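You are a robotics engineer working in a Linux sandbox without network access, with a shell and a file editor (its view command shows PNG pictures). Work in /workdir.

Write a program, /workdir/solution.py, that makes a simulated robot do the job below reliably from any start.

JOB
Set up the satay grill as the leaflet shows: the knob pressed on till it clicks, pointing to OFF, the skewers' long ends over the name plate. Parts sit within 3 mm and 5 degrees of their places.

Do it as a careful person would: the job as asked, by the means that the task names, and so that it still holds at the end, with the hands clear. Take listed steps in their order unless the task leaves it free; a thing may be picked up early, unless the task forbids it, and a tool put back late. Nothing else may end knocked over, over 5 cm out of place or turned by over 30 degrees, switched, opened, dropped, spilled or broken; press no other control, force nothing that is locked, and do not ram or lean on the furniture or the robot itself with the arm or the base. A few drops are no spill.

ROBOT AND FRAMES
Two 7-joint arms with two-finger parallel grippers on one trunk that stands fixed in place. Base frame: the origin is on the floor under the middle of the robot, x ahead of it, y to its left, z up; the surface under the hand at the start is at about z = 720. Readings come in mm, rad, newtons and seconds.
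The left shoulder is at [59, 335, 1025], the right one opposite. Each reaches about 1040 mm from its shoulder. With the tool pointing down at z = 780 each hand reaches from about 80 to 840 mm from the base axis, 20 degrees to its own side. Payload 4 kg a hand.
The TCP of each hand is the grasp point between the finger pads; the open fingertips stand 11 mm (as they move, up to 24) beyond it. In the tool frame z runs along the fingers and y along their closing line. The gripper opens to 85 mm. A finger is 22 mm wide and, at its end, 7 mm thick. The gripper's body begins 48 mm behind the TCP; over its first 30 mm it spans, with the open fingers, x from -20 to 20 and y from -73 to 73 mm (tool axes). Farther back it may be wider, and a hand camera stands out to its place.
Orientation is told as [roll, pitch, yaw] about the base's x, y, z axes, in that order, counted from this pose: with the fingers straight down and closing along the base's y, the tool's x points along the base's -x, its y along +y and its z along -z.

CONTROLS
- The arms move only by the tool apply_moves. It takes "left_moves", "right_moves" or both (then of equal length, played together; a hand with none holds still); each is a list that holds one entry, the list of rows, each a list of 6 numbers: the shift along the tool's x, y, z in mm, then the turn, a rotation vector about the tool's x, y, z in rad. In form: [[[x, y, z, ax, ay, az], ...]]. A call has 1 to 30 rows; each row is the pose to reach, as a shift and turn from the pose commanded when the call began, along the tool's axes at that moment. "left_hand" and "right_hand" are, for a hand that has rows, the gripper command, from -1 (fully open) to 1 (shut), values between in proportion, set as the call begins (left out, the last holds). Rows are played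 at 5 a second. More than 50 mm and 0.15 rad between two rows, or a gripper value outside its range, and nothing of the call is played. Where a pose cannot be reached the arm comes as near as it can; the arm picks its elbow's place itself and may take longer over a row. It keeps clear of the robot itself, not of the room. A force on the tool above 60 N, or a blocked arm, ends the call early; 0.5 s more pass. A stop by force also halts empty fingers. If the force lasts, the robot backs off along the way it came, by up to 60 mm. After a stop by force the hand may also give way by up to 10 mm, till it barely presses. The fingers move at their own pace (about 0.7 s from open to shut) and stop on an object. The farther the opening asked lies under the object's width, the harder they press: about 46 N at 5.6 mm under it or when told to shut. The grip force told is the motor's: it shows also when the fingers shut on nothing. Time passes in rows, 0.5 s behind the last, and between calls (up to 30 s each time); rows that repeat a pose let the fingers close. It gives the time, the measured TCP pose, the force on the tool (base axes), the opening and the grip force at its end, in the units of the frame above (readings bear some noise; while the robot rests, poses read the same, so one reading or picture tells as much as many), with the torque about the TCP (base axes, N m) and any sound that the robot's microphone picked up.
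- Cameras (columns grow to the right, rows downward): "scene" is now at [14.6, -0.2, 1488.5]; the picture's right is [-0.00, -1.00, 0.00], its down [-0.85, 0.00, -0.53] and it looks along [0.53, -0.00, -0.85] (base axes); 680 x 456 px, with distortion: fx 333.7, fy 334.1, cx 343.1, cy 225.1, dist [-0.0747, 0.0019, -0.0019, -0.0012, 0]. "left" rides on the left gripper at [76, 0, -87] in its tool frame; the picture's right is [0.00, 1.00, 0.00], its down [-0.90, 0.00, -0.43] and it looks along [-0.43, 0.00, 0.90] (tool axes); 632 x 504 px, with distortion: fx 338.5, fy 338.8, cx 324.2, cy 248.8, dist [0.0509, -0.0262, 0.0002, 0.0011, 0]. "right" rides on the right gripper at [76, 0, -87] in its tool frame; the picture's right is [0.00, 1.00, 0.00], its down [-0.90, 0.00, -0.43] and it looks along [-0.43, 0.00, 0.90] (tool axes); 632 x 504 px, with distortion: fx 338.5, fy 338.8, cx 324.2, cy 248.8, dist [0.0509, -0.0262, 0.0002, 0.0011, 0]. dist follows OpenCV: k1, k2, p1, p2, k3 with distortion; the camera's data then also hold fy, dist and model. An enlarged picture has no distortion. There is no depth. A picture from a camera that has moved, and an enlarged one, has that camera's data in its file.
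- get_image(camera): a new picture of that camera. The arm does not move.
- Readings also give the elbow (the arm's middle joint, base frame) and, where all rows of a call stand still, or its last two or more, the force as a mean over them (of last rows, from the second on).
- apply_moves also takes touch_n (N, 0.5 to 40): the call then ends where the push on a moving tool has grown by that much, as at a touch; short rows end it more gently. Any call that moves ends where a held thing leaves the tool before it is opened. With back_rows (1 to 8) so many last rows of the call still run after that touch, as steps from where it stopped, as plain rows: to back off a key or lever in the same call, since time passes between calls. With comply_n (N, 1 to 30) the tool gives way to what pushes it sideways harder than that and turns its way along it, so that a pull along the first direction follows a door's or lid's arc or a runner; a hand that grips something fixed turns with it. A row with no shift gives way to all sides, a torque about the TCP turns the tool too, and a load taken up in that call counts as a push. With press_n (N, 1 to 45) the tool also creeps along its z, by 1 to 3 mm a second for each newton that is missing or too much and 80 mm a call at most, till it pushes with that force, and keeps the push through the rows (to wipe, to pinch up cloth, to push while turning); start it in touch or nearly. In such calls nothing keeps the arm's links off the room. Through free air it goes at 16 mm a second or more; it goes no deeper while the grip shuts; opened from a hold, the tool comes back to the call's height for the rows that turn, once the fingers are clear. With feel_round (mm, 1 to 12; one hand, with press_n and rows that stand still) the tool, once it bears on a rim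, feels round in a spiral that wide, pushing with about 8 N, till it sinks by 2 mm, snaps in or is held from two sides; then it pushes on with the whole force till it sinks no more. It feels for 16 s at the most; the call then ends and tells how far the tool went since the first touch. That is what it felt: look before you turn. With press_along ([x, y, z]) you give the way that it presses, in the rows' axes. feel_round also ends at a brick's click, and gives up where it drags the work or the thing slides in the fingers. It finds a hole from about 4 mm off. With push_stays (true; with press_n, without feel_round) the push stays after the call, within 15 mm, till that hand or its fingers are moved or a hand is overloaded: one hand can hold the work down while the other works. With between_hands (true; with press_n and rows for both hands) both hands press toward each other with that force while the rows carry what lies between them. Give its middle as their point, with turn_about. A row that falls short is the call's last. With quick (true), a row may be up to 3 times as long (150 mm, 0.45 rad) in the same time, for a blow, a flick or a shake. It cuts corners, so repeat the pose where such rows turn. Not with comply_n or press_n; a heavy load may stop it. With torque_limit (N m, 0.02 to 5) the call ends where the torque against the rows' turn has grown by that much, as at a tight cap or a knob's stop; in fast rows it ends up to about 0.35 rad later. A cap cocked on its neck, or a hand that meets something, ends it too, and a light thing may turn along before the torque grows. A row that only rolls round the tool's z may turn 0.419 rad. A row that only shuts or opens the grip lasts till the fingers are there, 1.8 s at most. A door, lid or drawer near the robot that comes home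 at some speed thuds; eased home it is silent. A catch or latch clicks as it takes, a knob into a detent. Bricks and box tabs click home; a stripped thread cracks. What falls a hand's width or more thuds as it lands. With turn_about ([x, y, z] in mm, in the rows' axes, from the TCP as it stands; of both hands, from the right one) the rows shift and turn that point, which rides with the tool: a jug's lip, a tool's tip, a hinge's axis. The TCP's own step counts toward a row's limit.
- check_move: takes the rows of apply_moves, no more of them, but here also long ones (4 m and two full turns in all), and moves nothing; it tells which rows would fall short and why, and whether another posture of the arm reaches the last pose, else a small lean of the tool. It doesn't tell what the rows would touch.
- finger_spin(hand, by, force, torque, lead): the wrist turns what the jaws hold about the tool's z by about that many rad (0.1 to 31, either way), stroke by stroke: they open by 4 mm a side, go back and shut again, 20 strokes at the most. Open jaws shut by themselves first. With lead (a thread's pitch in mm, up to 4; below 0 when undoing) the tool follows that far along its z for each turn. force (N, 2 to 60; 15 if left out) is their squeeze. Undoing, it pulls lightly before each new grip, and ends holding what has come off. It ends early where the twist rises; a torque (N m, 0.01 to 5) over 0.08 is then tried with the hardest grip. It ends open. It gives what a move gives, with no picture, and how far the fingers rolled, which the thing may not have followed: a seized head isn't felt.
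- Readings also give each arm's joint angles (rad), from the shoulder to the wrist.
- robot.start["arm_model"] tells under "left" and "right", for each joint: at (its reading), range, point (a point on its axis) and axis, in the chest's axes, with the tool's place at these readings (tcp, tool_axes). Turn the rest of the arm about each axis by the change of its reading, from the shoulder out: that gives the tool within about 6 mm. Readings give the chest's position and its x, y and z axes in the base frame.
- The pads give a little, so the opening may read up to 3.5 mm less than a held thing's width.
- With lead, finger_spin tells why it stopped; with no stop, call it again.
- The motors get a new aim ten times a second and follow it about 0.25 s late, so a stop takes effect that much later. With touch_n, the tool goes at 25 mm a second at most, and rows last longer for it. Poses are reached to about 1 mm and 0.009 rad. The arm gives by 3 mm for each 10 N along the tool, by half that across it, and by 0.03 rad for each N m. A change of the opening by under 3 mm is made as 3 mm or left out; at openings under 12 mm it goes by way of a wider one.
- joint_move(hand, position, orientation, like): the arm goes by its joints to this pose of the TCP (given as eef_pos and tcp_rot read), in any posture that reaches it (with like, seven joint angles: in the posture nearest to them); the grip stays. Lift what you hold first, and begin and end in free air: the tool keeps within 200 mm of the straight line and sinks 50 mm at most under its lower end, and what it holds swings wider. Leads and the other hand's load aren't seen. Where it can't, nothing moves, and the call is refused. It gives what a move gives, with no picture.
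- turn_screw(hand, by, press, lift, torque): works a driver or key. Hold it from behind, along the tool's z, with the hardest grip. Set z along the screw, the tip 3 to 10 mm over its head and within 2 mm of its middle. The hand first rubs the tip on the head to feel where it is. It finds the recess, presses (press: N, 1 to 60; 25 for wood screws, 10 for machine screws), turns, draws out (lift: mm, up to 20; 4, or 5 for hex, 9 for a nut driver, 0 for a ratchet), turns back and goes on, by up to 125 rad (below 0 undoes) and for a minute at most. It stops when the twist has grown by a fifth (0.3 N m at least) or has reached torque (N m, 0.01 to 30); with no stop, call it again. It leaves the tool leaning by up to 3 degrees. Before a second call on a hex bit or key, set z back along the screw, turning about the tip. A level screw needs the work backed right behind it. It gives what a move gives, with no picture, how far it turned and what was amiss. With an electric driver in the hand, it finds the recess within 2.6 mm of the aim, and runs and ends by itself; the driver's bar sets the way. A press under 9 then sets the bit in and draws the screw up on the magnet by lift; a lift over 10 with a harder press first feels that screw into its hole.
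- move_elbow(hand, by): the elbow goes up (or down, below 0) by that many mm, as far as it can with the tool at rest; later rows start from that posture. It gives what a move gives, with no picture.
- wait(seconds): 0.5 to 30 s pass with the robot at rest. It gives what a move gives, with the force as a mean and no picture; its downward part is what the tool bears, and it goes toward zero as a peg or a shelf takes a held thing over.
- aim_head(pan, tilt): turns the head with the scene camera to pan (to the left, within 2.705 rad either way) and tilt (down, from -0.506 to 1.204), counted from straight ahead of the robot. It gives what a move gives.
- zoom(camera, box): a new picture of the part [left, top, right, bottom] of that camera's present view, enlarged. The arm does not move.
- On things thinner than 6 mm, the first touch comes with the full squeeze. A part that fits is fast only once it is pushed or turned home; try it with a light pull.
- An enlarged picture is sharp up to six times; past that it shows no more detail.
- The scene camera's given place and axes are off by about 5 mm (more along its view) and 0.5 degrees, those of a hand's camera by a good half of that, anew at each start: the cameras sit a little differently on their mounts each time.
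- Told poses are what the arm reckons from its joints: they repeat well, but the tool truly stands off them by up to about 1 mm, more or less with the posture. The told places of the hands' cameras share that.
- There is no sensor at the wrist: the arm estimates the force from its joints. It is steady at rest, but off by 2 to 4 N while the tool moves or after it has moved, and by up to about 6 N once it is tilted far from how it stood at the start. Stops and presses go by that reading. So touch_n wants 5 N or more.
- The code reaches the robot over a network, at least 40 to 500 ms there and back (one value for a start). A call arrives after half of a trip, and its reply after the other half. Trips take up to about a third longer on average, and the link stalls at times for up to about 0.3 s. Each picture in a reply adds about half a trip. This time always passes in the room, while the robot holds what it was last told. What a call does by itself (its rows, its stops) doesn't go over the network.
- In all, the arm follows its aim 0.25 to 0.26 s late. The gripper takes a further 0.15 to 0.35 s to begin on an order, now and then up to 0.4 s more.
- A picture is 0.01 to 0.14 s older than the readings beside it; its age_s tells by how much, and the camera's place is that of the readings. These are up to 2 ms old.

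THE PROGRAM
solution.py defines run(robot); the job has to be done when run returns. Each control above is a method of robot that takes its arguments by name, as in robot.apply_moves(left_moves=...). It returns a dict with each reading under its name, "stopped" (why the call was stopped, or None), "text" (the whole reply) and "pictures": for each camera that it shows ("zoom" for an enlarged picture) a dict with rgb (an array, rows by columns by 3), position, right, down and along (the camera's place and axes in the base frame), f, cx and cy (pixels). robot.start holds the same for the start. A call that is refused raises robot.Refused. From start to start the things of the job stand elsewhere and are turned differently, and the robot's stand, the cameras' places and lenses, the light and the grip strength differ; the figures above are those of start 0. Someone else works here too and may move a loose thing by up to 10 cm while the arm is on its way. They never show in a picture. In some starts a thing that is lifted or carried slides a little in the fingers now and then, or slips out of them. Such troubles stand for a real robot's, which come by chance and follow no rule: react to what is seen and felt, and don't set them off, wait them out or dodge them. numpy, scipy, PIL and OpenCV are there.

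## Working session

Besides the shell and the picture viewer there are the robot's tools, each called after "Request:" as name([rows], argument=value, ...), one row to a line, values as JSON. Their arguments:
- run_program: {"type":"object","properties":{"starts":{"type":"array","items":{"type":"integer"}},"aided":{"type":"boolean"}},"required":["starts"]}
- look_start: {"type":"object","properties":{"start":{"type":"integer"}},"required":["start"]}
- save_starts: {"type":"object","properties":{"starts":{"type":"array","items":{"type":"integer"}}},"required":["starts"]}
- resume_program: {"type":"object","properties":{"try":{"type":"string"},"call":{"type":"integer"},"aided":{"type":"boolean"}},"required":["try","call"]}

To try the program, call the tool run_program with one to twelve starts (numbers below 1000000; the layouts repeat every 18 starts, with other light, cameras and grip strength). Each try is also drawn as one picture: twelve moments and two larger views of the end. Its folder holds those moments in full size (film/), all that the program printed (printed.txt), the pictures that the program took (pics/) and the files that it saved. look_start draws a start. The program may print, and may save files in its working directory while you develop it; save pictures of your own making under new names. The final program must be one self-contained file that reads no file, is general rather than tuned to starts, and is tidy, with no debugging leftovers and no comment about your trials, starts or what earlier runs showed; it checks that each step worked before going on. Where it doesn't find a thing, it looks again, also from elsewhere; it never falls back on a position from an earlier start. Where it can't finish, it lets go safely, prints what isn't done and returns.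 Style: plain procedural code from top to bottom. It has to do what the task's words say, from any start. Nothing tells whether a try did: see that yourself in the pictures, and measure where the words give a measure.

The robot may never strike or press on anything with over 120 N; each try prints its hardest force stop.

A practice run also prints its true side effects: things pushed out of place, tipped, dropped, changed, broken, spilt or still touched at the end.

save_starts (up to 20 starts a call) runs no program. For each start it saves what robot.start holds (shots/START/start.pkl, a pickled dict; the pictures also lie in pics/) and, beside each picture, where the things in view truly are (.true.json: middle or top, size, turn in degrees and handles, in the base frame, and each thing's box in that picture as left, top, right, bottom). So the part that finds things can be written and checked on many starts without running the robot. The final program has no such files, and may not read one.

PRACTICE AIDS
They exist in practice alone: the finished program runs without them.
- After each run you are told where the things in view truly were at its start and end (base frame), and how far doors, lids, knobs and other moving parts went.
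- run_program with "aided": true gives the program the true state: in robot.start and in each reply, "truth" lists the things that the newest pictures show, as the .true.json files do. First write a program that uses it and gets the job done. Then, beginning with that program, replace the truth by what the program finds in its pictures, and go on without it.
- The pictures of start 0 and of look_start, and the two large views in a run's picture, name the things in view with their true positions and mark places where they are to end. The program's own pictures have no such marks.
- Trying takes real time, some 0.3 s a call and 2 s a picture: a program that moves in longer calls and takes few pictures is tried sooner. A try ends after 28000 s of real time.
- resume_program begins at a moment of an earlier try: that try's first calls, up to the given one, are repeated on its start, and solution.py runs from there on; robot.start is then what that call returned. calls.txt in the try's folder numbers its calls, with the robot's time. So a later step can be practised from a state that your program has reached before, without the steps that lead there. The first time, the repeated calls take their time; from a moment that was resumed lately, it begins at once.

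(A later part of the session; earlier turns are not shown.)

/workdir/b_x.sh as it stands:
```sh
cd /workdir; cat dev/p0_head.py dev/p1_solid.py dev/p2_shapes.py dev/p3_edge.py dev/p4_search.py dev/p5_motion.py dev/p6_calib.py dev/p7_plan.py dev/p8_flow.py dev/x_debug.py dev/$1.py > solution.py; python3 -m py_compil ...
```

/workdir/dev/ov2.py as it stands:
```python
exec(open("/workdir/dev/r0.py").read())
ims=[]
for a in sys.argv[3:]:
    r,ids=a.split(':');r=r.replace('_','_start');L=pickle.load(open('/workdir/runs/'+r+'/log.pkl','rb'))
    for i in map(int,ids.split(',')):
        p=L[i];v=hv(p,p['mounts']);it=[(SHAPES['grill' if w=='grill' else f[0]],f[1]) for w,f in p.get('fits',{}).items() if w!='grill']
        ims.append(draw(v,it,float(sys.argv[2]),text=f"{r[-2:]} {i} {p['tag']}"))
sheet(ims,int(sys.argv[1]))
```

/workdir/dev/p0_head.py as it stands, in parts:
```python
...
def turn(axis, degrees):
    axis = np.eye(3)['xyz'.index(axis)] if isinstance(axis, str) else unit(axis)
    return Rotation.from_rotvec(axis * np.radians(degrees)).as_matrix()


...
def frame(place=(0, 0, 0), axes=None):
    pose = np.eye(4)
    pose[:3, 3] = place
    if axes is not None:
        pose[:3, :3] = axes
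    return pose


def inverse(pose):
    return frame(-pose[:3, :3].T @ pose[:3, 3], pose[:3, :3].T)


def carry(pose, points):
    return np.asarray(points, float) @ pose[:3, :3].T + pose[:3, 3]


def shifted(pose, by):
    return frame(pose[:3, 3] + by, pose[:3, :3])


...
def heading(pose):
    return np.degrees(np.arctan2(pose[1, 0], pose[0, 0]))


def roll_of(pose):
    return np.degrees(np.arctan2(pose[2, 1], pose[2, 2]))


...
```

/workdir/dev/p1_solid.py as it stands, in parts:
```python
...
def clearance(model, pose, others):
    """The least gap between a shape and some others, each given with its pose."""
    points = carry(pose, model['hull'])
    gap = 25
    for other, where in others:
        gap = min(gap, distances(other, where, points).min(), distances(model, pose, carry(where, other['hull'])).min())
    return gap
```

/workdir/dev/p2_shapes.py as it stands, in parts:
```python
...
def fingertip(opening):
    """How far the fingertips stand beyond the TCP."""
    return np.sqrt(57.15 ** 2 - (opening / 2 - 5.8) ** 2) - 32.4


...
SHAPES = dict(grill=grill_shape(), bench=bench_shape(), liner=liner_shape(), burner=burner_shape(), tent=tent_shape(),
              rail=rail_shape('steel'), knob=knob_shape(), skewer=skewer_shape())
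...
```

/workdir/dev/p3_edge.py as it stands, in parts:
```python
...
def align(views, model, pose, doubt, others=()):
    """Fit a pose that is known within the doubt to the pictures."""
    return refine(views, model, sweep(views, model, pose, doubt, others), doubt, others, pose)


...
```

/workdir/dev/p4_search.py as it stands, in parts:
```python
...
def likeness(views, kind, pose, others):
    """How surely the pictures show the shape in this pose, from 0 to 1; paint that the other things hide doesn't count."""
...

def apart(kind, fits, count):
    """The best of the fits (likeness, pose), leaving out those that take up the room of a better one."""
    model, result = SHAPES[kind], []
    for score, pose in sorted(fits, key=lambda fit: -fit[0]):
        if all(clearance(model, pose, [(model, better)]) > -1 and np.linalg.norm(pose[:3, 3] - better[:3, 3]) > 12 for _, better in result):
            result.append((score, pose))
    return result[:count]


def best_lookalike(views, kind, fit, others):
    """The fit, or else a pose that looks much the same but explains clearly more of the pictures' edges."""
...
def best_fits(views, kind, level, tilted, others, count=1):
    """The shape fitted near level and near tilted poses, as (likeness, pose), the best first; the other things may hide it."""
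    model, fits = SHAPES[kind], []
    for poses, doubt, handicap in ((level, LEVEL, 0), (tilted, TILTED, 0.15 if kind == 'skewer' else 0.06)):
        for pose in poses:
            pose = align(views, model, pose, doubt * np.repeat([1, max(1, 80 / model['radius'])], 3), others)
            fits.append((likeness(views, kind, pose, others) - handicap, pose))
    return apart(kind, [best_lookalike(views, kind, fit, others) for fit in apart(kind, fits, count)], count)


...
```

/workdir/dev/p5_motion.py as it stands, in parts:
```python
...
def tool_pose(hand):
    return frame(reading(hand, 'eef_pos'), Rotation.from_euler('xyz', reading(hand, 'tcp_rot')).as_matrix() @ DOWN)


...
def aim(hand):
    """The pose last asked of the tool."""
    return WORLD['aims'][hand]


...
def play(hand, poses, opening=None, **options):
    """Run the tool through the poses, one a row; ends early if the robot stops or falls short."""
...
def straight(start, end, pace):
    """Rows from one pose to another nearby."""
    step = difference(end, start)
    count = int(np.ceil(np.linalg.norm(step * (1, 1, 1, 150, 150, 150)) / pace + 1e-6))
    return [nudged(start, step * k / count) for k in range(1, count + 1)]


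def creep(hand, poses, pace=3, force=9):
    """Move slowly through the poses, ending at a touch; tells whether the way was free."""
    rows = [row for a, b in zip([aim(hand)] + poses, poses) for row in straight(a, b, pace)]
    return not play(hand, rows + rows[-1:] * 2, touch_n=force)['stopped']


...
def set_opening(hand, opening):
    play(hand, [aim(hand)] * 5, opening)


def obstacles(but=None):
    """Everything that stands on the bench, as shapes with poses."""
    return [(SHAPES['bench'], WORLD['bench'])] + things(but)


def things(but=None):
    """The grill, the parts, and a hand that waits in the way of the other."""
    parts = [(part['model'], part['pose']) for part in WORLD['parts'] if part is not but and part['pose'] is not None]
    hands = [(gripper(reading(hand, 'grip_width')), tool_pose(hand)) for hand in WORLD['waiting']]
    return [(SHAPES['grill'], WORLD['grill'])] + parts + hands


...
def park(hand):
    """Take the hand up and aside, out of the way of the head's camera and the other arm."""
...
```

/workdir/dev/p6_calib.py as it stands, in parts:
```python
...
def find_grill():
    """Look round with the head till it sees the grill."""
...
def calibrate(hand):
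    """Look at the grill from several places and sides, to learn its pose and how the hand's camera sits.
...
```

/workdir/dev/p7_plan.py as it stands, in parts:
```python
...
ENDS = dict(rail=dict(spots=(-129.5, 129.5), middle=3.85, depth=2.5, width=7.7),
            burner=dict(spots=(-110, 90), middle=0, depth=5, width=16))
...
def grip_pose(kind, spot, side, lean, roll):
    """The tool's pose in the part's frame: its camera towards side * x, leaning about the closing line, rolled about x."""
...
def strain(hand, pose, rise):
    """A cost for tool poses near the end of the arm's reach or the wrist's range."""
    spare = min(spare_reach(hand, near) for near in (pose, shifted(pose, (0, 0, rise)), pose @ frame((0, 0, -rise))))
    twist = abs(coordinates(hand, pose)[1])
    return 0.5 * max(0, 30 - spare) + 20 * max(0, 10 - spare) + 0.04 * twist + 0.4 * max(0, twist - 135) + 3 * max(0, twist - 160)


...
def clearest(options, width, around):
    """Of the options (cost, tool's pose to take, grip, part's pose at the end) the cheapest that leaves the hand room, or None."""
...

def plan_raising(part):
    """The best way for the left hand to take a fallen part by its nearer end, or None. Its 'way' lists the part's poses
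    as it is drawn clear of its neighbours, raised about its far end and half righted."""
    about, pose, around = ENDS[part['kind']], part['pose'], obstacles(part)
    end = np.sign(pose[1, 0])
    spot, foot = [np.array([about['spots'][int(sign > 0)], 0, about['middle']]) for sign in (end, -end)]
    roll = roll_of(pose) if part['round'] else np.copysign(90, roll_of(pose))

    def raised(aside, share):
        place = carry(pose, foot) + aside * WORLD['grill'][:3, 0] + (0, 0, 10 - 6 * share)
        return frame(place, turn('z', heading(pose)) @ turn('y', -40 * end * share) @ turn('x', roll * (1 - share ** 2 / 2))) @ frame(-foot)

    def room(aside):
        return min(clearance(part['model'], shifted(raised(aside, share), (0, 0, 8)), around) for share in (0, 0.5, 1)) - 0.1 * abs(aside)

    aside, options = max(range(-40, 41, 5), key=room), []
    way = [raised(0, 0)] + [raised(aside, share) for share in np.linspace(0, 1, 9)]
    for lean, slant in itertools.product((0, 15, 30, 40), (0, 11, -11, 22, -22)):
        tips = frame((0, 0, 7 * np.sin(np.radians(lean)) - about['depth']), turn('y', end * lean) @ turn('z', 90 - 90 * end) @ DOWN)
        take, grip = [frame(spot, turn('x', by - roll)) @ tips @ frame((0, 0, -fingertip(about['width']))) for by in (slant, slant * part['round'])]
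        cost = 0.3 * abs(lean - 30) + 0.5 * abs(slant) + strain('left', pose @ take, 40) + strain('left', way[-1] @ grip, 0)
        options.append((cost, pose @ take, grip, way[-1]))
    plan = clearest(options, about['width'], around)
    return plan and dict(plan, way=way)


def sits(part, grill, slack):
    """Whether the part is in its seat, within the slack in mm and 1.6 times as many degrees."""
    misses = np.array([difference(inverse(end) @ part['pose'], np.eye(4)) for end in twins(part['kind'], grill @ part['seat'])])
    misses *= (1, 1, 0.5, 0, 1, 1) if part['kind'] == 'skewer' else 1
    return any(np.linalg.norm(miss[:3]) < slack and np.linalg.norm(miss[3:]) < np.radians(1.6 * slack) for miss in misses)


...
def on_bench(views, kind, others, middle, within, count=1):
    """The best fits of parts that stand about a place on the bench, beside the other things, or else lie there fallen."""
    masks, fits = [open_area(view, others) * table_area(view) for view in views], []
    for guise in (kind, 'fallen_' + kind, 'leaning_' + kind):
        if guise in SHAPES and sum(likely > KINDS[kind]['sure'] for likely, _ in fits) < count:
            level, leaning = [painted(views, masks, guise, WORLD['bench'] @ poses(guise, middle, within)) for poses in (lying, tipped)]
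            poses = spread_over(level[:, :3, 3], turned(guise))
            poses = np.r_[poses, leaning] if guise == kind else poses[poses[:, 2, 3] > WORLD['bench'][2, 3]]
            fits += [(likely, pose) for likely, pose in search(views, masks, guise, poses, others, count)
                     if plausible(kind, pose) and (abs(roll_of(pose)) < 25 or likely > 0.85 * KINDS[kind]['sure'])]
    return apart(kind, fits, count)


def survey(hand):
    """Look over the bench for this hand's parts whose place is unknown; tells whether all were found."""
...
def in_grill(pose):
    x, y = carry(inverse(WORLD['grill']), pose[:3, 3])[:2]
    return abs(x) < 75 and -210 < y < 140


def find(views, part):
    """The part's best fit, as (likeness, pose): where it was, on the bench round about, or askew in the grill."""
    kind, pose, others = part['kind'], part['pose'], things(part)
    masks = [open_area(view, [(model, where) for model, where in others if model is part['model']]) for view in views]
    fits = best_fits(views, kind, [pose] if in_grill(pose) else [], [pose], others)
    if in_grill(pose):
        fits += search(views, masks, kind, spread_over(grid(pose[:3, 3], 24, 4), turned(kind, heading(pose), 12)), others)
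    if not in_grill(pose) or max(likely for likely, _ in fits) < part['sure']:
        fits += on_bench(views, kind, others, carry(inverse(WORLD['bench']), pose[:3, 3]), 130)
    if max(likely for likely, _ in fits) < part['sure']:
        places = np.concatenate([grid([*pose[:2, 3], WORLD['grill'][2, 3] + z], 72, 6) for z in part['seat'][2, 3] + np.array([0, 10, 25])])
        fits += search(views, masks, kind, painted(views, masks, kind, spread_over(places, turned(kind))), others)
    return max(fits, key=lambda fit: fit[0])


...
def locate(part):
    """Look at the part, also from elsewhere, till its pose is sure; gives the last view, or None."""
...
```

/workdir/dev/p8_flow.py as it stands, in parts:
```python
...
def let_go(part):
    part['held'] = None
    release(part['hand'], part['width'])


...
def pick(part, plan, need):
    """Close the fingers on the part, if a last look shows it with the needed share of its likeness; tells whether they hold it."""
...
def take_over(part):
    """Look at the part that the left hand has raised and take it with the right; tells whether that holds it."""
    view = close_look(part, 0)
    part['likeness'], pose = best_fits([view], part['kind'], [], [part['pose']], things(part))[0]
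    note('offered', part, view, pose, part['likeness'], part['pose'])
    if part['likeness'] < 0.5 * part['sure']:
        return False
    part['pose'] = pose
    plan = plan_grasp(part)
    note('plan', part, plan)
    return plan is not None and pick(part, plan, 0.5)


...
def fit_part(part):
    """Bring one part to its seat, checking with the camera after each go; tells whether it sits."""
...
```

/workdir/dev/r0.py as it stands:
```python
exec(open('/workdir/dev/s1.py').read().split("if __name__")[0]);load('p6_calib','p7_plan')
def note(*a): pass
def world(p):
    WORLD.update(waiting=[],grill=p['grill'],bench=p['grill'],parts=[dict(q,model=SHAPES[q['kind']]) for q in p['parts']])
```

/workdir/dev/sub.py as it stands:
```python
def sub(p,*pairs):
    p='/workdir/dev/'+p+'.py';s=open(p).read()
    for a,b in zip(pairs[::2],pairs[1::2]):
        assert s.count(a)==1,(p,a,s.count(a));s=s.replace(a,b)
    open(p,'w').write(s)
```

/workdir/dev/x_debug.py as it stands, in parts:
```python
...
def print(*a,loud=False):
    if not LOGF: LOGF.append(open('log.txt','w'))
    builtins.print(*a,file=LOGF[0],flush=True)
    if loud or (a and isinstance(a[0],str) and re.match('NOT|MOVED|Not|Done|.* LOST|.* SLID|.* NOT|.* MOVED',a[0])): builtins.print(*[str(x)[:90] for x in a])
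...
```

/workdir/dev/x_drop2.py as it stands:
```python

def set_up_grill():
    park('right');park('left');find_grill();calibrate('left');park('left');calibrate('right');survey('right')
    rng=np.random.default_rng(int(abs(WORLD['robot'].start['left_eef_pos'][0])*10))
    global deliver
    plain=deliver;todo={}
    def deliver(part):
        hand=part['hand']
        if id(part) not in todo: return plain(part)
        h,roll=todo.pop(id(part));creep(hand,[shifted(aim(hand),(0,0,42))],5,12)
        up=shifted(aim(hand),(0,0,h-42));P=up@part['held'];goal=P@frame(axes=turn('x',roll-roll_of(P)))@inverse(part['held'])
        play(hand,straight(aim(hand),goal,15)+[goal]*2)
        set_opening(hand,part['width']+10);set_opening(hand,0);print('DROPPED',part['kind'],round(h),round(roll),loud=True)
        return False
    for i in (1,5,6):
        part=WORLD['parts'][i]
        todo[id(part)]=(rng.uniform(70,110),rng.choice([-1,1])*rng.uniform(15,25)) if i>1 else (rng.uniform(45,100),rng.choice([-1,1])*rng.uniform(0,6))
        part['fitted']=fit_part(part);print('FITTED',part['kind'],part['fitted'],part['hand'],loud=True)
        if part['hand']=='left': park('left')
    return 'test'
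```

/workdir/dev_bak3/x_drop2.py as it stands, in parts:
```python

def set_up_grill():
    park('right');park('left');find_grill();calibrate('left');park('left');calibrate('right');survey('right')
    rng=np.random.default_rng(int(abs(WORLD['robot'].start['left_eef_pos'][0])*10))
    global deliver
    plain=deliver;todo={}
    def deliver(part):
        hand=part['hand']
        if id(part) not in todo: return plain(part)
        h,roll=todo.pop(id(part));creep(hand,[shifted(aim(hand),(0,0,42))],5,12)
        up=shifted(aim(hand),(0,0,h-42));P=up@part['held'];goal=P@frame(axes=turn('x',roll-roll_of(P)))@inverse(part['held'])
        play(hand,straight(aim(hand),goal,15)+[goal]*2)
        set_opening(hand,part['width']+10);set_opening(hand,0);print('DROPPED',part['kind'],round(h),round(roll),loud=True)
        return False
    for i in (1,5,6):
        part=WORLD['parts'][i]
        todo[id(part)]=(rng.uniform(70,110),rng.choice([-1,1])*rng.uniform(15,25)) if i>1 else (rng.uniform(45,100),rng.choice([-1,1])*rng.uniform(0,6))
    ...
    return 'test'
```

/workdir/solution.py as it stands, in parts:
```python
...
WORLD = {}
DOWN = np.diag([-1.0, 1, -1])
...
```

```bash
cd /workdir; export OMP_NUM_THREADS=1 OPENBLAS_NUM_THREADS=1; cat > /tmp/e.py <<'EOF'
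s=open('dev/p7_plan.py').read()
a=s.index('def plan_raising');b=s.index('def sits(')
s=s[:a]+'''def plan_raising(part):
    """The best way for the left hand to take a fallen part by its nearer end, or None. Its 'way' lists the part's poses
    as it is drawn clear of its neighbours, raised about its far end and partly righted."""
    kind, about, pose, around = part['kind'], ENDS[part['kind']], part['pose'], obstacles(part)
    end = np.sign(pose[1, 0])
    spot, foot = [np.array([about['spots'][int(sign > 0)], 0, about['middle']]) for sign in (end, -end)]
    roll = roll_of(pose) if part['round'] else np.copysign(90, roll_of(pose))

    def raised(aside, share, righting=0.5):
        place = carry(pose, foot) + aside * WORLD['grill'][:3, 0] + (0, 0, 10 - 6 * share)
        axes = turn('z', heading(pose)) @ turn('y', -40 * end * share) @ turn('x', roll * (1 - righting * share ** 2))
        return frame(place, axes) @ frame(-foot)

    def room(aside):
        return min(9, *[clearance(part['model'], shifted(raised(aside, share), (0, 0, 8)), around) for share in (0, 0.5, 1)]) - 0.1 * abs(aside)

    aside, plans = max(range(-30, 31, 5), key=room), []
    for righting in (0.5, 0.35, 0.65, 0.22):
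        way, options = [raised(0, 0)] + [raised(aside, share, righting) for share in np.linspace(0, 1, 9)], []
        taking = min(strain('right', way[-1] @ grip_pose(kind, 0, side, lean, 0), 40) for side in (1, -1) for lean in (0, 20, -20))
        for lean, slant in itertools.product((15, 30, 40), (0, 11, -11, 22, -22)):
            tips = frame((0, 0, 7 * np.sin(np.radians(lean)) - about['depth']), turn('y', end * lean) @ turn('z', 90 - 90 * end) @ DOWN)
            take, grip = [frame(spot, turn('x', by - roll)) @ tips @ frame((0, 0, -fingertip(about['width']))) for by in (slant, slant * part['round'])]
            cost = 0.3 * abs(lean - 30) + 0.5 * abs(slant) + 40 * abs(righting - 0.5) + taking
            options.append((cost + strain('left', pose @ take, 40) + strain('left', way[-1] @ grip, 0), pose @ take, grip, way[-1]))
        plan = clearest(options, about['width'], around)
        plans += [dict(plan, way=way)] if plan else []
    return min(plans, key=lambda plan: plan['cost'], default=None)


'''+s[b:]
open('dev/p7_plan.py','w').write(s)
EOF
python3 /tmp/e.py; (python3 dev/r9.py 0 > /tmp/a.txt 2>&1 &  python3 dev/r9.py 1 > /tmp/b.txt 2>&1; wait); cat /tmp/a.txt /tmp/b.txt | grep -v direct | sed 's/lean //g'
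```

```text
535 -5 wall raise 17 x-0 y30 aside -15 gap 14 end x-38 y-1 | taker (11, 'x45 y-27', 0.0, 'x-0 y-0', -88)
535 -5 rail2 raise 12 x-0 y30 aside 10 gap 10 end x38 y-1 | taker (16, 'x-42 y-10', -1.0, 'x-20 y-0', 4)
535 -5 in raise 16 x-0 y30 aside 0 gap 14 end x-38 y-1 | taker (7, 'x45 y-27', 0.0, 'x-0 y-0', 91)
535 -5 rests raise 12 x-0 y30 aside 10 gap 14 end x38 y-1 | taker (16, 'x-42 y-10', -1.0, 'x-20 y-0', -2)
535 -5 b70 raise 5 x-0 y30 aside 0 gap 20 end x30 y-4 | taker (27, 'x-30 y-4', 19.0, 'x-30 y-0', 0)
535 -5 b-70 raise 8 x-0 y30 aside -30 gap 20 end x-30 y-4 | taker (9, 'x35 y-32', 20.0, 'x-0 y-0', -96)
535 -5 bboard raise 6 x-0 y30 aside 0 gap 14 end x38 y-1 | taker None
685 -5 wall raise 27 x-0 y30 aside -15 gap 14 end x-48 y5 | taker (39, 'x27 y-59', -24.0, 'x30 y-0', 89)
685 -5 rail2 raise 24 x-0 y30 aside 10 gap 10 end x17 y-8 | taker (26, 'x-55 y11', -1.0, 'x-30 y-0', -13)
685 -5 in raise 24 x-0 y30 aside 0 gap 14 end x-48 y5 | taker (7, 'x32 y-33', 0.0, 'x-0 y-0', -90)
685 -5 rests raise 19 x-0 y40 aside 10 gap 14 end x33 y8 | taker (16, 'x-44 y-18', -0.0, 'x-10 y-0', 28)
685 -5 b70 raise 6 x-0 y30 aside 0 gap 20 end x30 y-4 | taker (23, 'x-30 y-57', 21.0, 'x30 y-0', -103)
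685 -5 b-70 raise 9 x-0 y30 aside -30 gap 20 end x-30 y-4 | taker (11, 'x35 y-32', 20.0, 'x-0 y-0', -91)
685 -5 bboard raise 10 x-0 y30 aside 0 gap 14 end x38 y-1 | taker (28, 'x-34 y-48', 21.0, 'x20 y8', -114)
535 -105 wall raise 15 x-0 y30 aside -15 gap 14 end x-38 y-1 | taker (11, 'x45 y-27', 0.0, 'x-0 y-0', -79)
535 -105 rail2 NONE
535 -105 in raise 15 x-0 y30 aside 0 gap 14 end x-38 y-1 | taker (8, 'x45 y-27', 0.0, 'x-0 y-0', 100)
535 -105 rests NONE
535 -105 b70 NONE
535 -105 b-70 raise 7 x-0 y30 aside -30 gap 20 end x-30 y-4 | taker (8, 'x35 y-32', 20.0, 'x-0 y-0', -84)
535 -105 bboard raise 24 x-0 y30 aside 0 gap 14 end x17 y-8 | taker (29, 'x-55 y11', 19.0, 'x-30 y-0', -37)
685 -105 wall raise 27 x-0 y30 aside -15 gap 14 end x-48 y5 | taker (27, 'x22 y-17', -1.0, 'x-20 y-0', -88)
685 -105 rail2 raise 33 x-0 y40 aside 10 gap 11 end x15 y2 | taker (18, 'x-62 y3', -1.0, 'x-20 y-0', 3)
685 -105 in raise 22 x-0 y30 aside 0 gap 14 end x-48 y5 | taker (7, 'x32 y-33', 0.0, 'x-0 y-0', -81)
685 -105 rests raise 27 x-0 y40 aside 10 gap 14 end x15 y2 | taker (16, 'x-62 y3', -1.0, 'x-20 y-0', -2)
685 -105 b70 raise 9 x-0 y40 aside 0 gap 19 end x26 y5 | taker (20, 'x-27 y-44', 20.0, 'x10 y8', -97)
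685 -105 b-70 raise 8 x-0 y30 aside -30 gap 20 end x-30 y-4 | taker (8, 'x35 y-32', 20.0, 'x-0 y-0', -82)
685 -105 bboard raise 13 x-0 y40 aside 0 gap 14 end x33 y8 | taker (25, 'x-34 y-48', 21.0, 'x20 y8', -93)
```

```bash
cd /workdir; export OMP_NUM_THREADS=1 OPENBLAS_NUM_THREADS=1; cat > /tmp/e.py <<'EOF'
exec(open('dev/sub.py').read())
sub('p7_plan','''    aside, plans = max(range(-30, 31, 5), key=room), []
    for righting in (0.5, 0.35, 0.65, 0.22):''','''    aside, plans = max(range(0 if part['round'] else -30, 31, 5), key=room), []
    for righting in (0.2, 0.35, 0.5, 0.65, 0.8):''',
"for lean in (0, 20, -20))\n        for lean, slant","for lean in (0, 30, -30))\n        for lean, slant")
EOF
python3 /tmp/e.py; (python3 dev/r9.py 0 > /tmp/a.txt 2>&1 &  python3 dev/r9.py 1 > /tmp/b.txt 2>&1; wait); cat /tmp/a.txt /tmp/b.txt | grep -v direct | sed 's/lean //g' | grep -E "^535|None|NONE"; sed -i "s/part\['fitted'\]=fit_part(part);print('FITTED',part\['kind'\],part\['fitted'\],part\['hand'\],loud=True)/part['fitted']=fit_part(part);print('FITTED',part['kind'],part['fitted'],loud=True)/" dev/x_drop2.py; sh b_x.sh x_drop2
```

```text
535 -5 wall raise 17 x-0 y30 aside -15 gap 14 end x-38 y-1 | taker (11, 'x45 y-27', 0.0, 'x-0 y-0', -88)
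535 -5 rail2 raise 12 x-0 y30 aside 10 gap 10 end x38 y-1 | taker (16, 'x-42 y-10', -1.0, 'x-20 y-0', 4)
535 -5 in raise 16 x-0 y30 aside 0 gap 14 end x-38 y-1 | taker (7, 'x45 y-27', 0.0, 'x-0 y-0', 91)
535 -5 rests raise 12 x-0 y30 aside 10 gap 14 end x38 y-1 | taker (16, 'x-42 y-10', -1.0, 'x-20 y-0', -2)
535 -5 b70 raise 5 x-0 y30 aside 0 gap 20 end x30 y-4 | taker (27, 'x-30 y-4', 19.0, 'x-30 y-0', 0)
535 -5 b-70 raise 8 x-0 y30 aside 0 gap 20 end x-30 y-4 | taker (9, 'x35 y-32', 20.0, 'x-0 y-0', -95)
535 -5 bboard raise 6 x-0 y30 aside 0 gap 14 end x38 y-1 | taker None
535 -105 wall raise 15 x-0 y30 aside -15 gap 14 end x-38 y-1 | taker (11, 'x45 y-27', 0.0, 'x-0 y-0', -79)
535 -105 rail2 raise 14 x-0 y30 aside 10 gap 10 end x38 y-1 | taker (23, 'x-38 y-1', -1.0, 'x-30 y-0', 9)
535 -105 in raise 15 x-0 y30 aside 0 gap 14 end x-38 y-1 | taker (8, 'x45 y-27', 0.0, 'x-0 y-0', 100)
535 -105 rests raise 18 x-0 y30 aside 10 gap 14 end x48 y5 | taker (22, 'x-27 y-5', -1.0, 'x-30 y-0', 25)
535 -105 b70 raise 11 x-0 y30 aside 0 gap 20 end x38 y-0 | taker (48, 'x-21 y-7', -21.0, 'x-30 y-0', 22)
535 -105 b-70 raise 7 x-0 y30 aside 0 gap 20 end x-30 y-4 | taker (8, 'x35 y-32', 20.0, 'x-0 y-0', -83)
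535 -105 bboard raise 11 x-0 y30 aside 0 gap 14 end x38 y-1 | taker (72, 'x-31 y-4', -21.0, 'x-30 y7', 8)
```

Request:
run_program(starts=[46,47,48], aided=true)

```text
start 46: the program ran to its end; ended at 731 s after 274 calls; force stops 0; side effects: none; picture: runs/017_start46/film.png
truly, at the start (base frame, mm): drip liner middle [585.0, -525.0, 744.0], turned 0.0 degrees; burner tube middle [439.0, -70.0, 756.0], turned -90.0 degrees; flame tent middle [466.0, -412.0, 751.0], turned -62.0 degrees; flame tent middle [585.0, -401.0, 751.0], turned 0.0 degrees; flame tent middle [695.0, -401.0, 751.0], turned 0.0 degrees; notched rail middle [526.0, -80.0, 748.0], turned -90.0 degrees; notched rail middle [483.0, -80.0, 748.0], turned -90.0 degrees; satay skewer middle [460.0, 200.0, 748.0], turned 0.0 degrees; satay skewer middle [510.0, 200.0, 748.0], turned 0.0 degrees; satay skewer middle [560.0, 200.0, 748.0], turned 0.0 degrees; satay skewer middle [610.0, 200.0, 748.0], turned 0.0 degrees; satay skewer middle [660.0, 200.0, 748.0], turned 0.0 degrees; satay skewer middle [710.0, 200.0, 748.0], turned 0.0 degrees; grill knob middle [445.0, -254.0, 749.0], turned 66.0 degrees; leaf platter middle [585.0, 201.0, 737.0], turned -90.0 degrees; grill body middle [635.0, -144.0, 784.0], turned -90.0 degrees
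truly, at the end (base frame, mm): drip liner middle [585.0, -525.0, 744.0], turned 0.0 degrees; burner tube middle [635.0, -106.0, 782.0], turned -90.0 degrees; flame tent middle [466.0, -412.0, 751.0], turned -62.0 degrees; flame tent middle [585.0, -401.0, 751.0], turned 0.0 degrees; flame tent middle [695.0, -401.0, 751.0], turned 0.0 degrees; notched rail middle [573.0, -105.0, 833.0], turned 90.0 degrees; notched rail middle [696.0, -105.0, 833.0], turned 90.0 degrees; satay skewer middle [460.0, 200.0, 748.0], turned 0.0 degrees; satay skewer middle [510.0, 200.0, 748.0], turned 0.0 degrees; satay skewer middle [560.0, 200.0, 748.0], turned 0.0 degrees; satay skewer middle [610.0, 200.0, 748.0], turned 0.0 degrees; satay skewer middle [660.0, 200.0, 748.0], turned 0.0 degrees; satay skewer middle [710.0, 200.0, 748.0], turned 0.0 degrees; grill knob middle [445.0, -254.0, 749.0], turned 66.0 degrees; grill body middle [635.0, -144.0, 784.0], turned -90.0 degrees; leaf platter middle [585.0, 201.0, 737.0], turned -90.0 degrees
NOTE 153.6 heard: thud
DROPPED burner 97 -4
burner NOT lifted #17
FITTED burner True
NOTE 269.2 heard: thud
DROPPED rail 103 -20
rail MOVED or unsure 26 0.41 [ 2.27 -4.    7.75] [120.63  -1.66  -2.05]
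rail offered #29 0.41 [-0.99 -3.93 -0.4 ] [ 1.87  0.89 -1.21] est-truth [-1.   0.7  0.8] truth [483.0, -114.0, 832.0] -93.0 58
FITTED rail True
DROPPED rail 78 20
rail MOVED or unsure 36 0.45 [ -0.27 -10.33  12.91] [81.36  0.25 -0.24]
rail NOT gripped #38 [-0.62983977  0.15822855 -0.2587633 ]
rail offered #42 0.38 [-1.9  -2.74 -0.78] [ 1.57  0.68 -1.41] est-truth [-0.7  1.2  0.9] truth [502.0, -114.0, 831.0] -91.0 67
FITTED rail True
Not done: test. Still to fit: liner, tent, tent, tent, knob, skewer, skewer, skewer, skewer, skewer, skewer

start 47: the program ran to its end; ended at 611 s after 197 calls; force stops 0; side effects: none; picture: runs/017_start47/film.png
truly, at the start (base frame, mm): drip liner middle [487.0, -447.0, 744.0], turned 170.0 degrees; burner tube middle [389.0, 30.0, 756.0], turned -90.0 degrees; flame tent middle [425.0, -301.0, 751.0], turned 0.0 degrees; flame tent middle [535.0, -301.0, 751.0], turned 0.0 degrees; flame tent middle [645.0, -301.0, 751.0], turned 0.0 degrees; notched rail middle [476.0, 20.0, 748.0], turned -90.0 degrees; notched rail middle [433.0, 20.0, 748.0], turned -90.0 degrees; satay skewer middle [410.0, 300.0, 748.0], turned 0.0 degrees; satay skewer middle [460.0, 300.0, 748.0], turned 0.0 degrees; satay skewer middle [510.0, 300.0, 748.0], turned 0.0 degrees; satay skewer middle [560.0, 300.0, 748.0], turned 0.0 degrees; satay skewer middle [610.0, 300.0, 748.0], turned 0.0 degrees; satay skewer middle [660.0, 300.0, 748.0], turned 0.0 degrees; grill knob middle [373.0, -213.0, 749.0], turned 102.0 degrees; grill body middle [585.0, -44.0, 784.0], turned -90.0 degrees; grill board middle [535.0, -30.0, 739.0], turned -90.0 degrees
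truly, at the end (base frame, mm): drip liner middle [487.0, -447.0, 744.0], turned 170.0 degrees; burner tube middle [585.0, -5.0, 782.0], turned -90.0 degrees; flame tent middle [425.0, -301.0, 751.0], turned 0.0 degrees; flame tent middle [535.0, -301.0, 751.0], turned 0.0 degrees; flame tent middle [645.0, -301.0, 751.0], turned 0.0 degrees; notched rail middle [523.0, -5.0, 833.0], turned -90.0 degrees; notched rail middle [647.0, -5.0, 833.0], turned -90.0 degrees; satay skewer middle [410.0, 300.0, 748.0], turned 0.0 degrees; satay skewer middle [460.0, 300.0, 748.0], turned 0.0 degrees; satay skewer middle [510.0, 300.0, 748.0], turned 0.0 degrees; satay skewer middle [560.0, 300.0, 748.0], turned 0.0 degrees; satay skewer middle [610.0, 300.0, 748.0], turned 0.0 degrees; satay skewer middle [660.0, 300.0, 748.0], turned 0.0 degrees; grill knob middle [373.0, -213.0, 749.0], turned 102.0 degrees; leaf platter middle [535.0, 301.0, 737.0], turned -90.0 degrees; grill body middle [585.0, -44.0, 784.0], turned -90.0 degrees
NOTE 135.6 heard: thud
DROPPED burner 98 4
FITTED burner True
DROPPED rail 78 -18
rail MOVED or unsure 25 0.4 [-0.66  9.77  8.53] [  0.59 106.82 144.47]
rail MOVED or unsure 26 0.48 [ 0.38 -4.25 31.97] [  -0.41 -128.19 -126.29]
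rail NOT gripped #27 [ 0.8505099   0.98099457 -5.23852712]
rail MOVED or unsure 28 0.44 [  0.6  -32.41   7.77] [  0.18 138.66 114.51]
rail MOVED or unsure 29 0.48 [ 0.56 -1.29 33.18] [  -0.13 -138.63 -114.52]
rail NOT gripped #30 [ 1.59484055  1.10402275 -5.48832762]
rail MOVED or unsure 31 0.47 [  0.69 -33.59   7.43] [  0.01 138.64 114.52]
rail offered #34 0.46 [ 1.99 -4.38 -0.46] [ 0.76 -0.39  1.78] est-truth [-0.9  0.4  1.3] truth [447.0, -12.0, 832.0] -89.0 58
FITTED rail True
NOTE 520.5 heard: thud
DROPPED rail 109 -21
FITTED rail True
Not done: test. Still to fit: liner, tent, tent, tent, knob, skewer, skewer, skewer, skewer, skewer, skewer

start 48: the program ran to its end; ended at 391 s after 134 calls; force stops 0; side effects: none; picture: runs/017_start48/film.png
truly, at the start (base frame, mm): drip liner middle [554.0, -445.0, 744.0], turned -157.0 degrees; burner tube middle [439.0, 30.0, 756.0], turned -90.0 degrees; flame tent middle [475.0, -301.0, 751.0], turned 0.0 degrees; flame tent middle [585.0, -301.0, 751.0], turned 0.0 degrees; flame tent middle [718.0, -297.0, 751.0], turned -175.0 degrees; notched rail middle [526.0, 20.0, 748.0], turned -90.0 degrees; notched rail middle [483.0, 20.0, 748.0], turned -90.0 degrees; satay skewer middle [460.0, 300.0, 748.0], turned 0.0 degrees; satay skewer middle [510.0, 300.0, 748.0], turned 0.0 degrees; satay skewer middle [560.0, 300.0, 748.0], turned 0.0 degrees; satay skewer middle [610.0, 300.0, 748.0], turned 0.0 degrees; satay skewer middle [660.0, 300.0, 748.0], turned 0.0 degrees; satay skewer middle [710.0, 300.0, 748.0], turned 0.0 degrees; grill knob middle [493.0, -166.0, 749.0], turned 104.0 degrees; grill body middle [635.0, -44.0, 784.0], turned -90.0 degrees; grill board middle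 [585.0, -30.0, 739.0], turned -90.0 degrees
truly, at the end (base frame, mm): drip liner middle [554.0, -445.0, 744.0], turned -157.0 degrees; burner tube middle [635.0, -6.0, 782.0], turned -90.0 degrees; flame tent middle [475.0, -301.0, 751.0], turned 0.0 degrees; flame tent middle [585.0, -301.0, 751.0], turned 0.0 degrees; flame tent middle [718.0, -297.0, 751.0], turned -175.0 degrees; notched rail middle [572.0, -5.0, 833.0], turned -90.0 degrees; notched rail middle [696.0, -6.0, 833.0], turned -90.0 degrees; satay skewer middle [460.0, 300.0, 748.0], turned 0.0 degrees; satay skewer middle [510.0, 300.0, 748.0], turned 0.0 degrees; satay skewer middle [560.0, 300.0, 748.0], turned 0.0 degrees; satay skewer middle [610.0, 300.0, 748.0], turned 0.0 degrees; satay skewer middle [660.0, 300.0, 748.0], turned 0.0 degrees; satay skewer middle [710.0, 300.0, 748.0], turned 0.0 degrees; grill knob middle [493.0, -166.0, 749.0], turned 104.0 degrees; leaf platter middle [585.0, 301.0, 737.0], turned -90.0 degrees; grill body middle [635.0, -44.0, 784.0], turned -90.0 degrees
DROPPED burner 76 -1
FITTED burner True
DROPPED rail 87 21
FITTED rail True
DROPPED rail 99 22
FITTED rail True
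Not done: test. Still to fit: liner, tent, tent, tent, knob, skewer, skewer, skewer, skewer, skewer, skewer
```

```bash
cd /workdir; export OMP_NUM_THREADS=1 OPENBLAS_NUM_THREADS=1; grep -v '^   ' runs/017_start47/log.txt | grep -E 'rail (found|hover|NOT|plan|offered)' | sed -n '4,22p' | cut -c1-190; grep -B7 -A1 'rail NOT gripped' runs/017_start46/log.txt | cut -c1-170; python3 dev/ov2.py 3 0.62 017_47:25,26,27,28,29 017_46:38
```

```text
rail found #25 0.4 [-0.66  9.77  8.53] [  0.59 106.82 144.47] est-truth [-0.   0.7 -0.1] truth [458.0, 19.0, 740.0] -90.0 101
rail found #26 0.48 [ 0.38 -4.25 31.97] [  -0.41 -128.19 -126.29] est-truth [-0.1 -0.   0.4] truth [477.0, 20.0, 748.0] -90.0 0
rail plan #26 (np.float64(64.7), '[471.7   19.97 763.39] [ 12.5  -12.57 -89.48]', 17)
rail hover #27 [0.13 0.27 0.11] [-0.04 -0.01 -0.04] 0.5 1.04 est-truth [ 0.1 -0.2  0.5] truth [477.0, 20.0, 748.0] -90.0 0
rail NOT gripped #27 [ 0.8505099   0.98099457 -5.23852712]
rail found #28 0.44 [  0.6  -32.41   7.77] [  0.18 138.66 114.51] est-truth [-0.8  0.3  0.7] truth [458.0, 19.0, 740.0] -90.0 101
rail found #29 0.48 [ 0.56 -1.29 33.18] [  -0.13 -138.63 -114.52] est-truth [-0.2 -0.2  0.6] truth [477.0, 20.0, 748.0] -90.0 0
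rail plan #29 (np.float64(62.4), '[471.64  19.79 763.62] [ 12.51 -12.53 -89.5 ]', 21)
rail hover #30 [-0.01  0.18 -0.  ] [-0.03 -0.01 -0.03] 0.49 1.02 est-truth [-0.  -0.2  0.6] truth [477.0, 20.0, 748.0] -90.0 0
rail NOT gripped #30 [ 1.59484055  1.10402275 -5.48832762]
rail found #31 0.47 [  0.69 -33.59   7.43] [  0.01 138.64 114.52] est-truth [-1.   0.1  0.6] truth [457.0, 19.0, 740.0] -90.0 101
rail found #32 0.48 [ 0.02  0.54 -0.24] [-0.    0.1   0.23] est-truth [-1.2  0.2  1.2] truth [457.0, 19.0, 740.0] -90.0 101
rail plan #32 None
rail plan #32 (np.float64(13.4), '[451.6  160.98 765.18] [-15.02  31.94  90.15]', 18.7)
rail hover #33 [0.17 0.4  0.62] [-0.02  0.03  0.16] 0.48 1.01 est-truth [-0.5  0.3  1.4] truth [457.0, 19.0, 740.0] -90.0 101
rail offered #34 0.46 [ 1.99 -4.38 -0.46] [ 0.76 -0.39  1.78] est-truth [-0.9  0.4  1.3] truth [447.0, -12.0, 832.0] -89.0 58
rail plan #34 (np.float64(7.7), '[457.36 -18.75 841.69] [ -3.23  61.49 -64.6 ]', 21)
rail hover #35 [-0.48 -0.46  0.01] [ 0.04  0.01 -0.  ] 0.52 1.13 est-truth [-0.6  0.3  0.8] truth [447.0, -12.0, 832.0] -89.0 58
rail found #38 0.49 [-0.12  0.32 -0.03] [ 0.03  0.01 -0.02] est-truth [-0.3 -0.2  0.3] truth [647.0, -5.0, 833.0] -90.0 0
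   [552.2] joint_move left [501.   92.  796.6] [500.7, 91.7, 796.5] like [-0.45  0.99 -0.84  2.   -0.13  0.14  1.75] [-0.45  0.99 -0.83  2.01 -0.23  0.13  1.85] [372.0, 4
   [553.8] left n=4 {'left_hand': 0.56} pos [500.8, 92.6, 796.7] rot [-0.239, 0.681, 1.412] F [-1.2, -0.6, -1.8] w 18.9 0.0 elb 486.9 q [-0.44  0.99 -0.82  2.   -0.23  0.
rail hover #38 [-0.1  -0.37 -0.85] [-0.01  0.06 -0.18] 0.4 0.91 est-truth [-0.3  1.   1.8] truth [502.0, -81.0, 740.0] -90.0 101
   [556.5] left n=6 {'touch_n': 12} pos [504.7, 80.7, 783.1] rot [-0.238, 0.674, 1.414] F [-2.2, 0.0, -0.9] w 18.9 0.1 elb 474.0 q [-0.4   1.01 -0.8   1.99 -0.23  0.11  1
   [559.1] left n=9 {'touch_n': 9} pos [507.4, 65.8, 764.9] rot [-0.238, 0.674, 1.414] F [0.6, 0.0, 0.7] w 18.9 0.0 elb 463.1 q [-0.35  1.06 -0.79  1.97 -0.22  0.07  1.83
   [560.7] left n=5 {'left_hand': 1.0} pos [507.3, 65.7, 764.8] rot [-0.238, 0.674, 1.414] F [-0.6, 1.2, -1.5] w 0.0 43.5 elb 463.1 q [-0.35  1.06 -0.79  1.97 -0.22  0.07
   [562.9] left n=5 {'left_hand': 0.56} pos [507.4, 65.8, 764.8] rot [-0.238, 0.674, 1.414] F [-0.7, 1.2, -1.6] w 18.9 0.0 elb 463.1 q [-0.35  1.06 -0.79  1.97 -0.22  0.0
rail NOT gripped #38 [-0.62983977  0.15822855 -0.2587633 ]
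   [565.8] left n=10 {'touch_n': 15} pos [501.2, 92.8, 796.9] rot [-0.238, 0.674, 1.414] F [-0.6, -0.6, -0.5] w 18.9 0.2 elb 484.1 q [-0.44  0.98 -0.82  2.   -0.21  0.15 
```

View /workdir/pics/m.png

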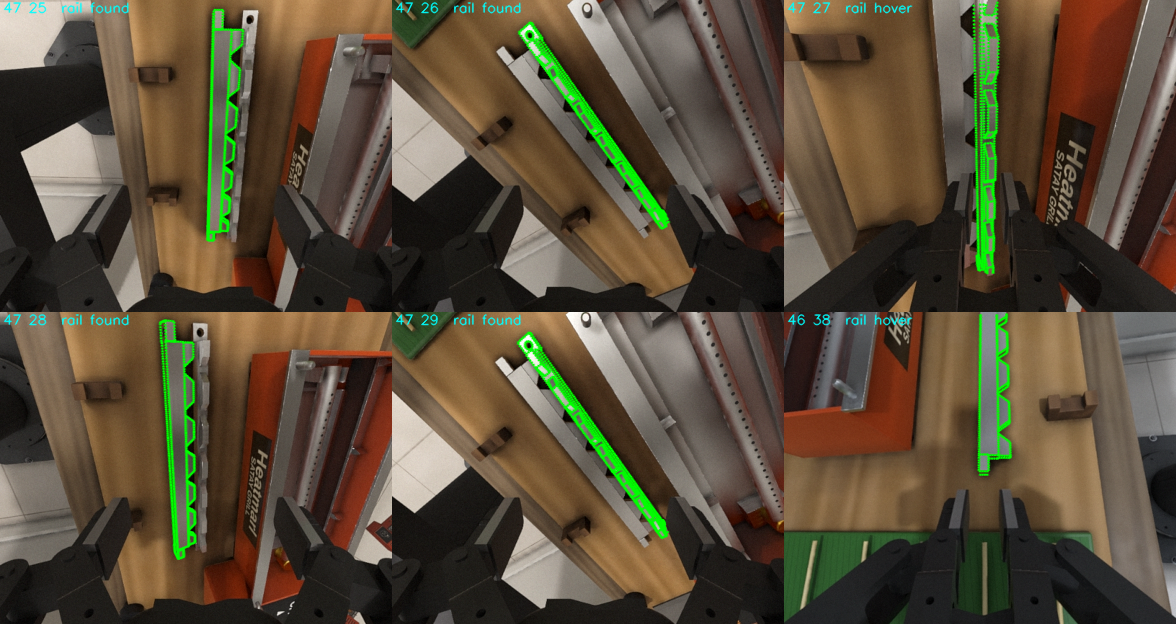

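```bash
cd /workdir; export OMP_NUM_THREADS=1 OPENBLAS_NUM_THREADS=1; cat > /tmp/e.py <<'EOF'
exec(open('dev/sub.py').read())
sub('p7_plan','''        for lean, slant in itertools.product((15, 30, 40), (0, 11, -11, 22, -22)):
            tips = frame((0, 0, 7 * np.sin(np.radians(lean)) - about['depth']), turn('y', end * lean) @ turn('z', 90 - 90 * end) @ DOWN)
''','''        for (lean, inset), slant in itertools.product(((15, 0), (30, 3), (40, 6)), (0, 11, -11, 22, -22)):
            tips = frame((-end * inset, 0, 7 * np.sin(np.radians(lean)) - about['depth']), turn('y', end * lean) @ turn('z', 90 - 90 * end) @ DOWN)
''',
'''    return apart(kind, fits, count)


def survey''','''    return apart(kind, fits, others, count)


def survey''',
'''    if not in_grill(pose) or max(likely for likely, _ in fits) < part['sure']:''',
'''    if not in_grill(pose) or not any(likely > part['sure'] for likely, _ in fits):''',
'''    if max(likely for likely, _ in fits) < part['sure']:
        places''','''    if not any(likely > part['sure'] for likely, _ in fits):
        places''',
"    return max(fits, key=lambda fit: fit[0])\n","    return max(fits, key=lambda fit: fit[0], default=(0, pose))\n")
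sub('p4_search','''def apart(kind, fits, count):
    """The best of the fits (likeness, pose), leaving out those that take up the room of a better one."""
    model, result = SHAPES[kind], []
    for score, pose in sorted(fits, key=lambda fit: -fit[0]):
        if all(clearance(model, pose, [(model, better)]) > -1 and np.linalg.norm(pose[:3, 3] - better[:3, 3]) > 12 for _, better in result):
            result.append((score, pose))
    return result[:count]
''','''def apart(kind, fits, others, count):
    """The best of the fits (likeness, pose), leaving out those in the place of a better one or of a like thing among the others."""
    model, result = SHAPES[kind.split('_')[-1]], []
    middle = model['box'].mean(0)
    known = [carry(where, middle) for other, where in others if other is model]
    for score, pose in sorted(fits, key=lambda fit: -fit[0]):
        if all(np.linalg.norm(carry(pose, middle) - place) > 10 for place in known) and clearance(model, pose, [(model, better) for _, better in result]) > -1:
            result.append((score, pose))
            known.append(carry(pose, middle))
    return result[:count]
''',
'''    return apart(kind, [best_lookalike(views, kind, fit, others) for fit in apart(kind, fits, count)], count)
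''','''    return apart(kind, [best_lookalike(views, kind, fit, others) for fit in apart(kind, fits, others, count)], others, count)
''')
sub('p8_flow','''    part['likeness'], pose = best_fits([view], part['kind'], [], [part['pose']], things(part))[0]
''','''    pose = align([view], part['model'], part['pose'], (2, 4, 2.5, 3, 2, 2), things(part))
    part['likeness'] = likeness([view], part['kind'], pose, things(part))
''')
EOF
python3 /tmp/e.py; grep -n "search(\|best_fits(" dev/p*.py | cut -c1-170
cat > dev/x_drop3.py <<'EOF'

def set_up_grill():
    park('right');park('left');find_grill();calibrate('left');park('left');calibrate('right');survey('right')
    rng=np.random.default_rng(int(abs(WORLD['robot'].start['left_eef_pos'][0])*10)+1)
    part=WORLD['parts'][1];locate(part);s=rng.choice([-1,1])
    g=grip_pose('burner',20,1,0,-36*s);plan=dict(take=part['pose']@g,grip=g,width=16,opening=25)
    if pick(part,plan,0.4):
        P=tool_pose('right')@part['held']
        creep('right',[shifted(P,(0,0,3))@frame(axes=turn('x',a*s))@g for a in range(0,73,9)]+[P@frame(axes=turn('x',72*s))@g],6,15);let_go(part)
        print('ROLLED',s,loud=True)
    print('FITTED',fit_part(part),loud=True);part['fitted']=True
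    global deliver
    plain=deliver;todo={}
    def deliver(part):
        hand=part['hand']
        if id(part) not in todo: return plain(part)
        h,roll=todo.pop(id(part));creep(hand,[shifted(aim(hand),(0,0,42))],5,12)
        up=shifted(aim(hand),(0,0,h-42));P=up@part['held'];goal=P@frame(axes=turn('x',roll-roll_of(P)))@inverse(part['held'])
        play(hand,straight(aim(hand),goal,15)+[goal]*2)
        set_opening(hand,part['width']+10);set_opening(hand,0);print('DROPPED',part['kind'],round(h),round(roll),loud=True)
        return False
    for i in (5,6):
        part=WORLD['parts'][i]
        todo[id(part)]=(rng.uniform(70,110),rng.choice([-1,1])*rng.uniform(18,28))
        part['fitted']=fit_part(part);print('FITTED',part['kind'],part['fitted'],loud=True)
    return 'test'
EOF
sh b_x.sh x_drop3
```

```text
dev/p4_search.py:232:def best_fits(views, kind, level, tilted, others, count=1):
dev/p4_search.py:242:def search(views, masks, kind, poses, others, count=1):
dev/p4_search.py:251:    return best_fits(views, kind, level, tilted, others, count)
dev/p5_motion.py:16:    WORLD['snapped'] |= bool(re.search('heard.*(snap|click)', reply['text']))
dev/p6_calib.py:12:    likely, pose = search([view], [open_area(view, others)], 'grill', poses, others)[0]
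dev/p7_plan.py:165:            fits += [(likely, pose) for likely, pose in search(views, masks, guise, poses, others, count)
dev/p7_plan.py:196:    fits = best_fits(views, kind, [pose] if in_grill(pose) else [], [pose], others)
dev/p7_plan.py:198:        fits += search(views, masks, kind, spread_over(grid(pose[:3, 3], 24, 4), turned(kind, heading(pose), 12)), others)
dev/p7_plan.py:203:        fits += search(views, masks, kind, painted(views, masks, kind, spread_over(places, turned(kind))), others)
```

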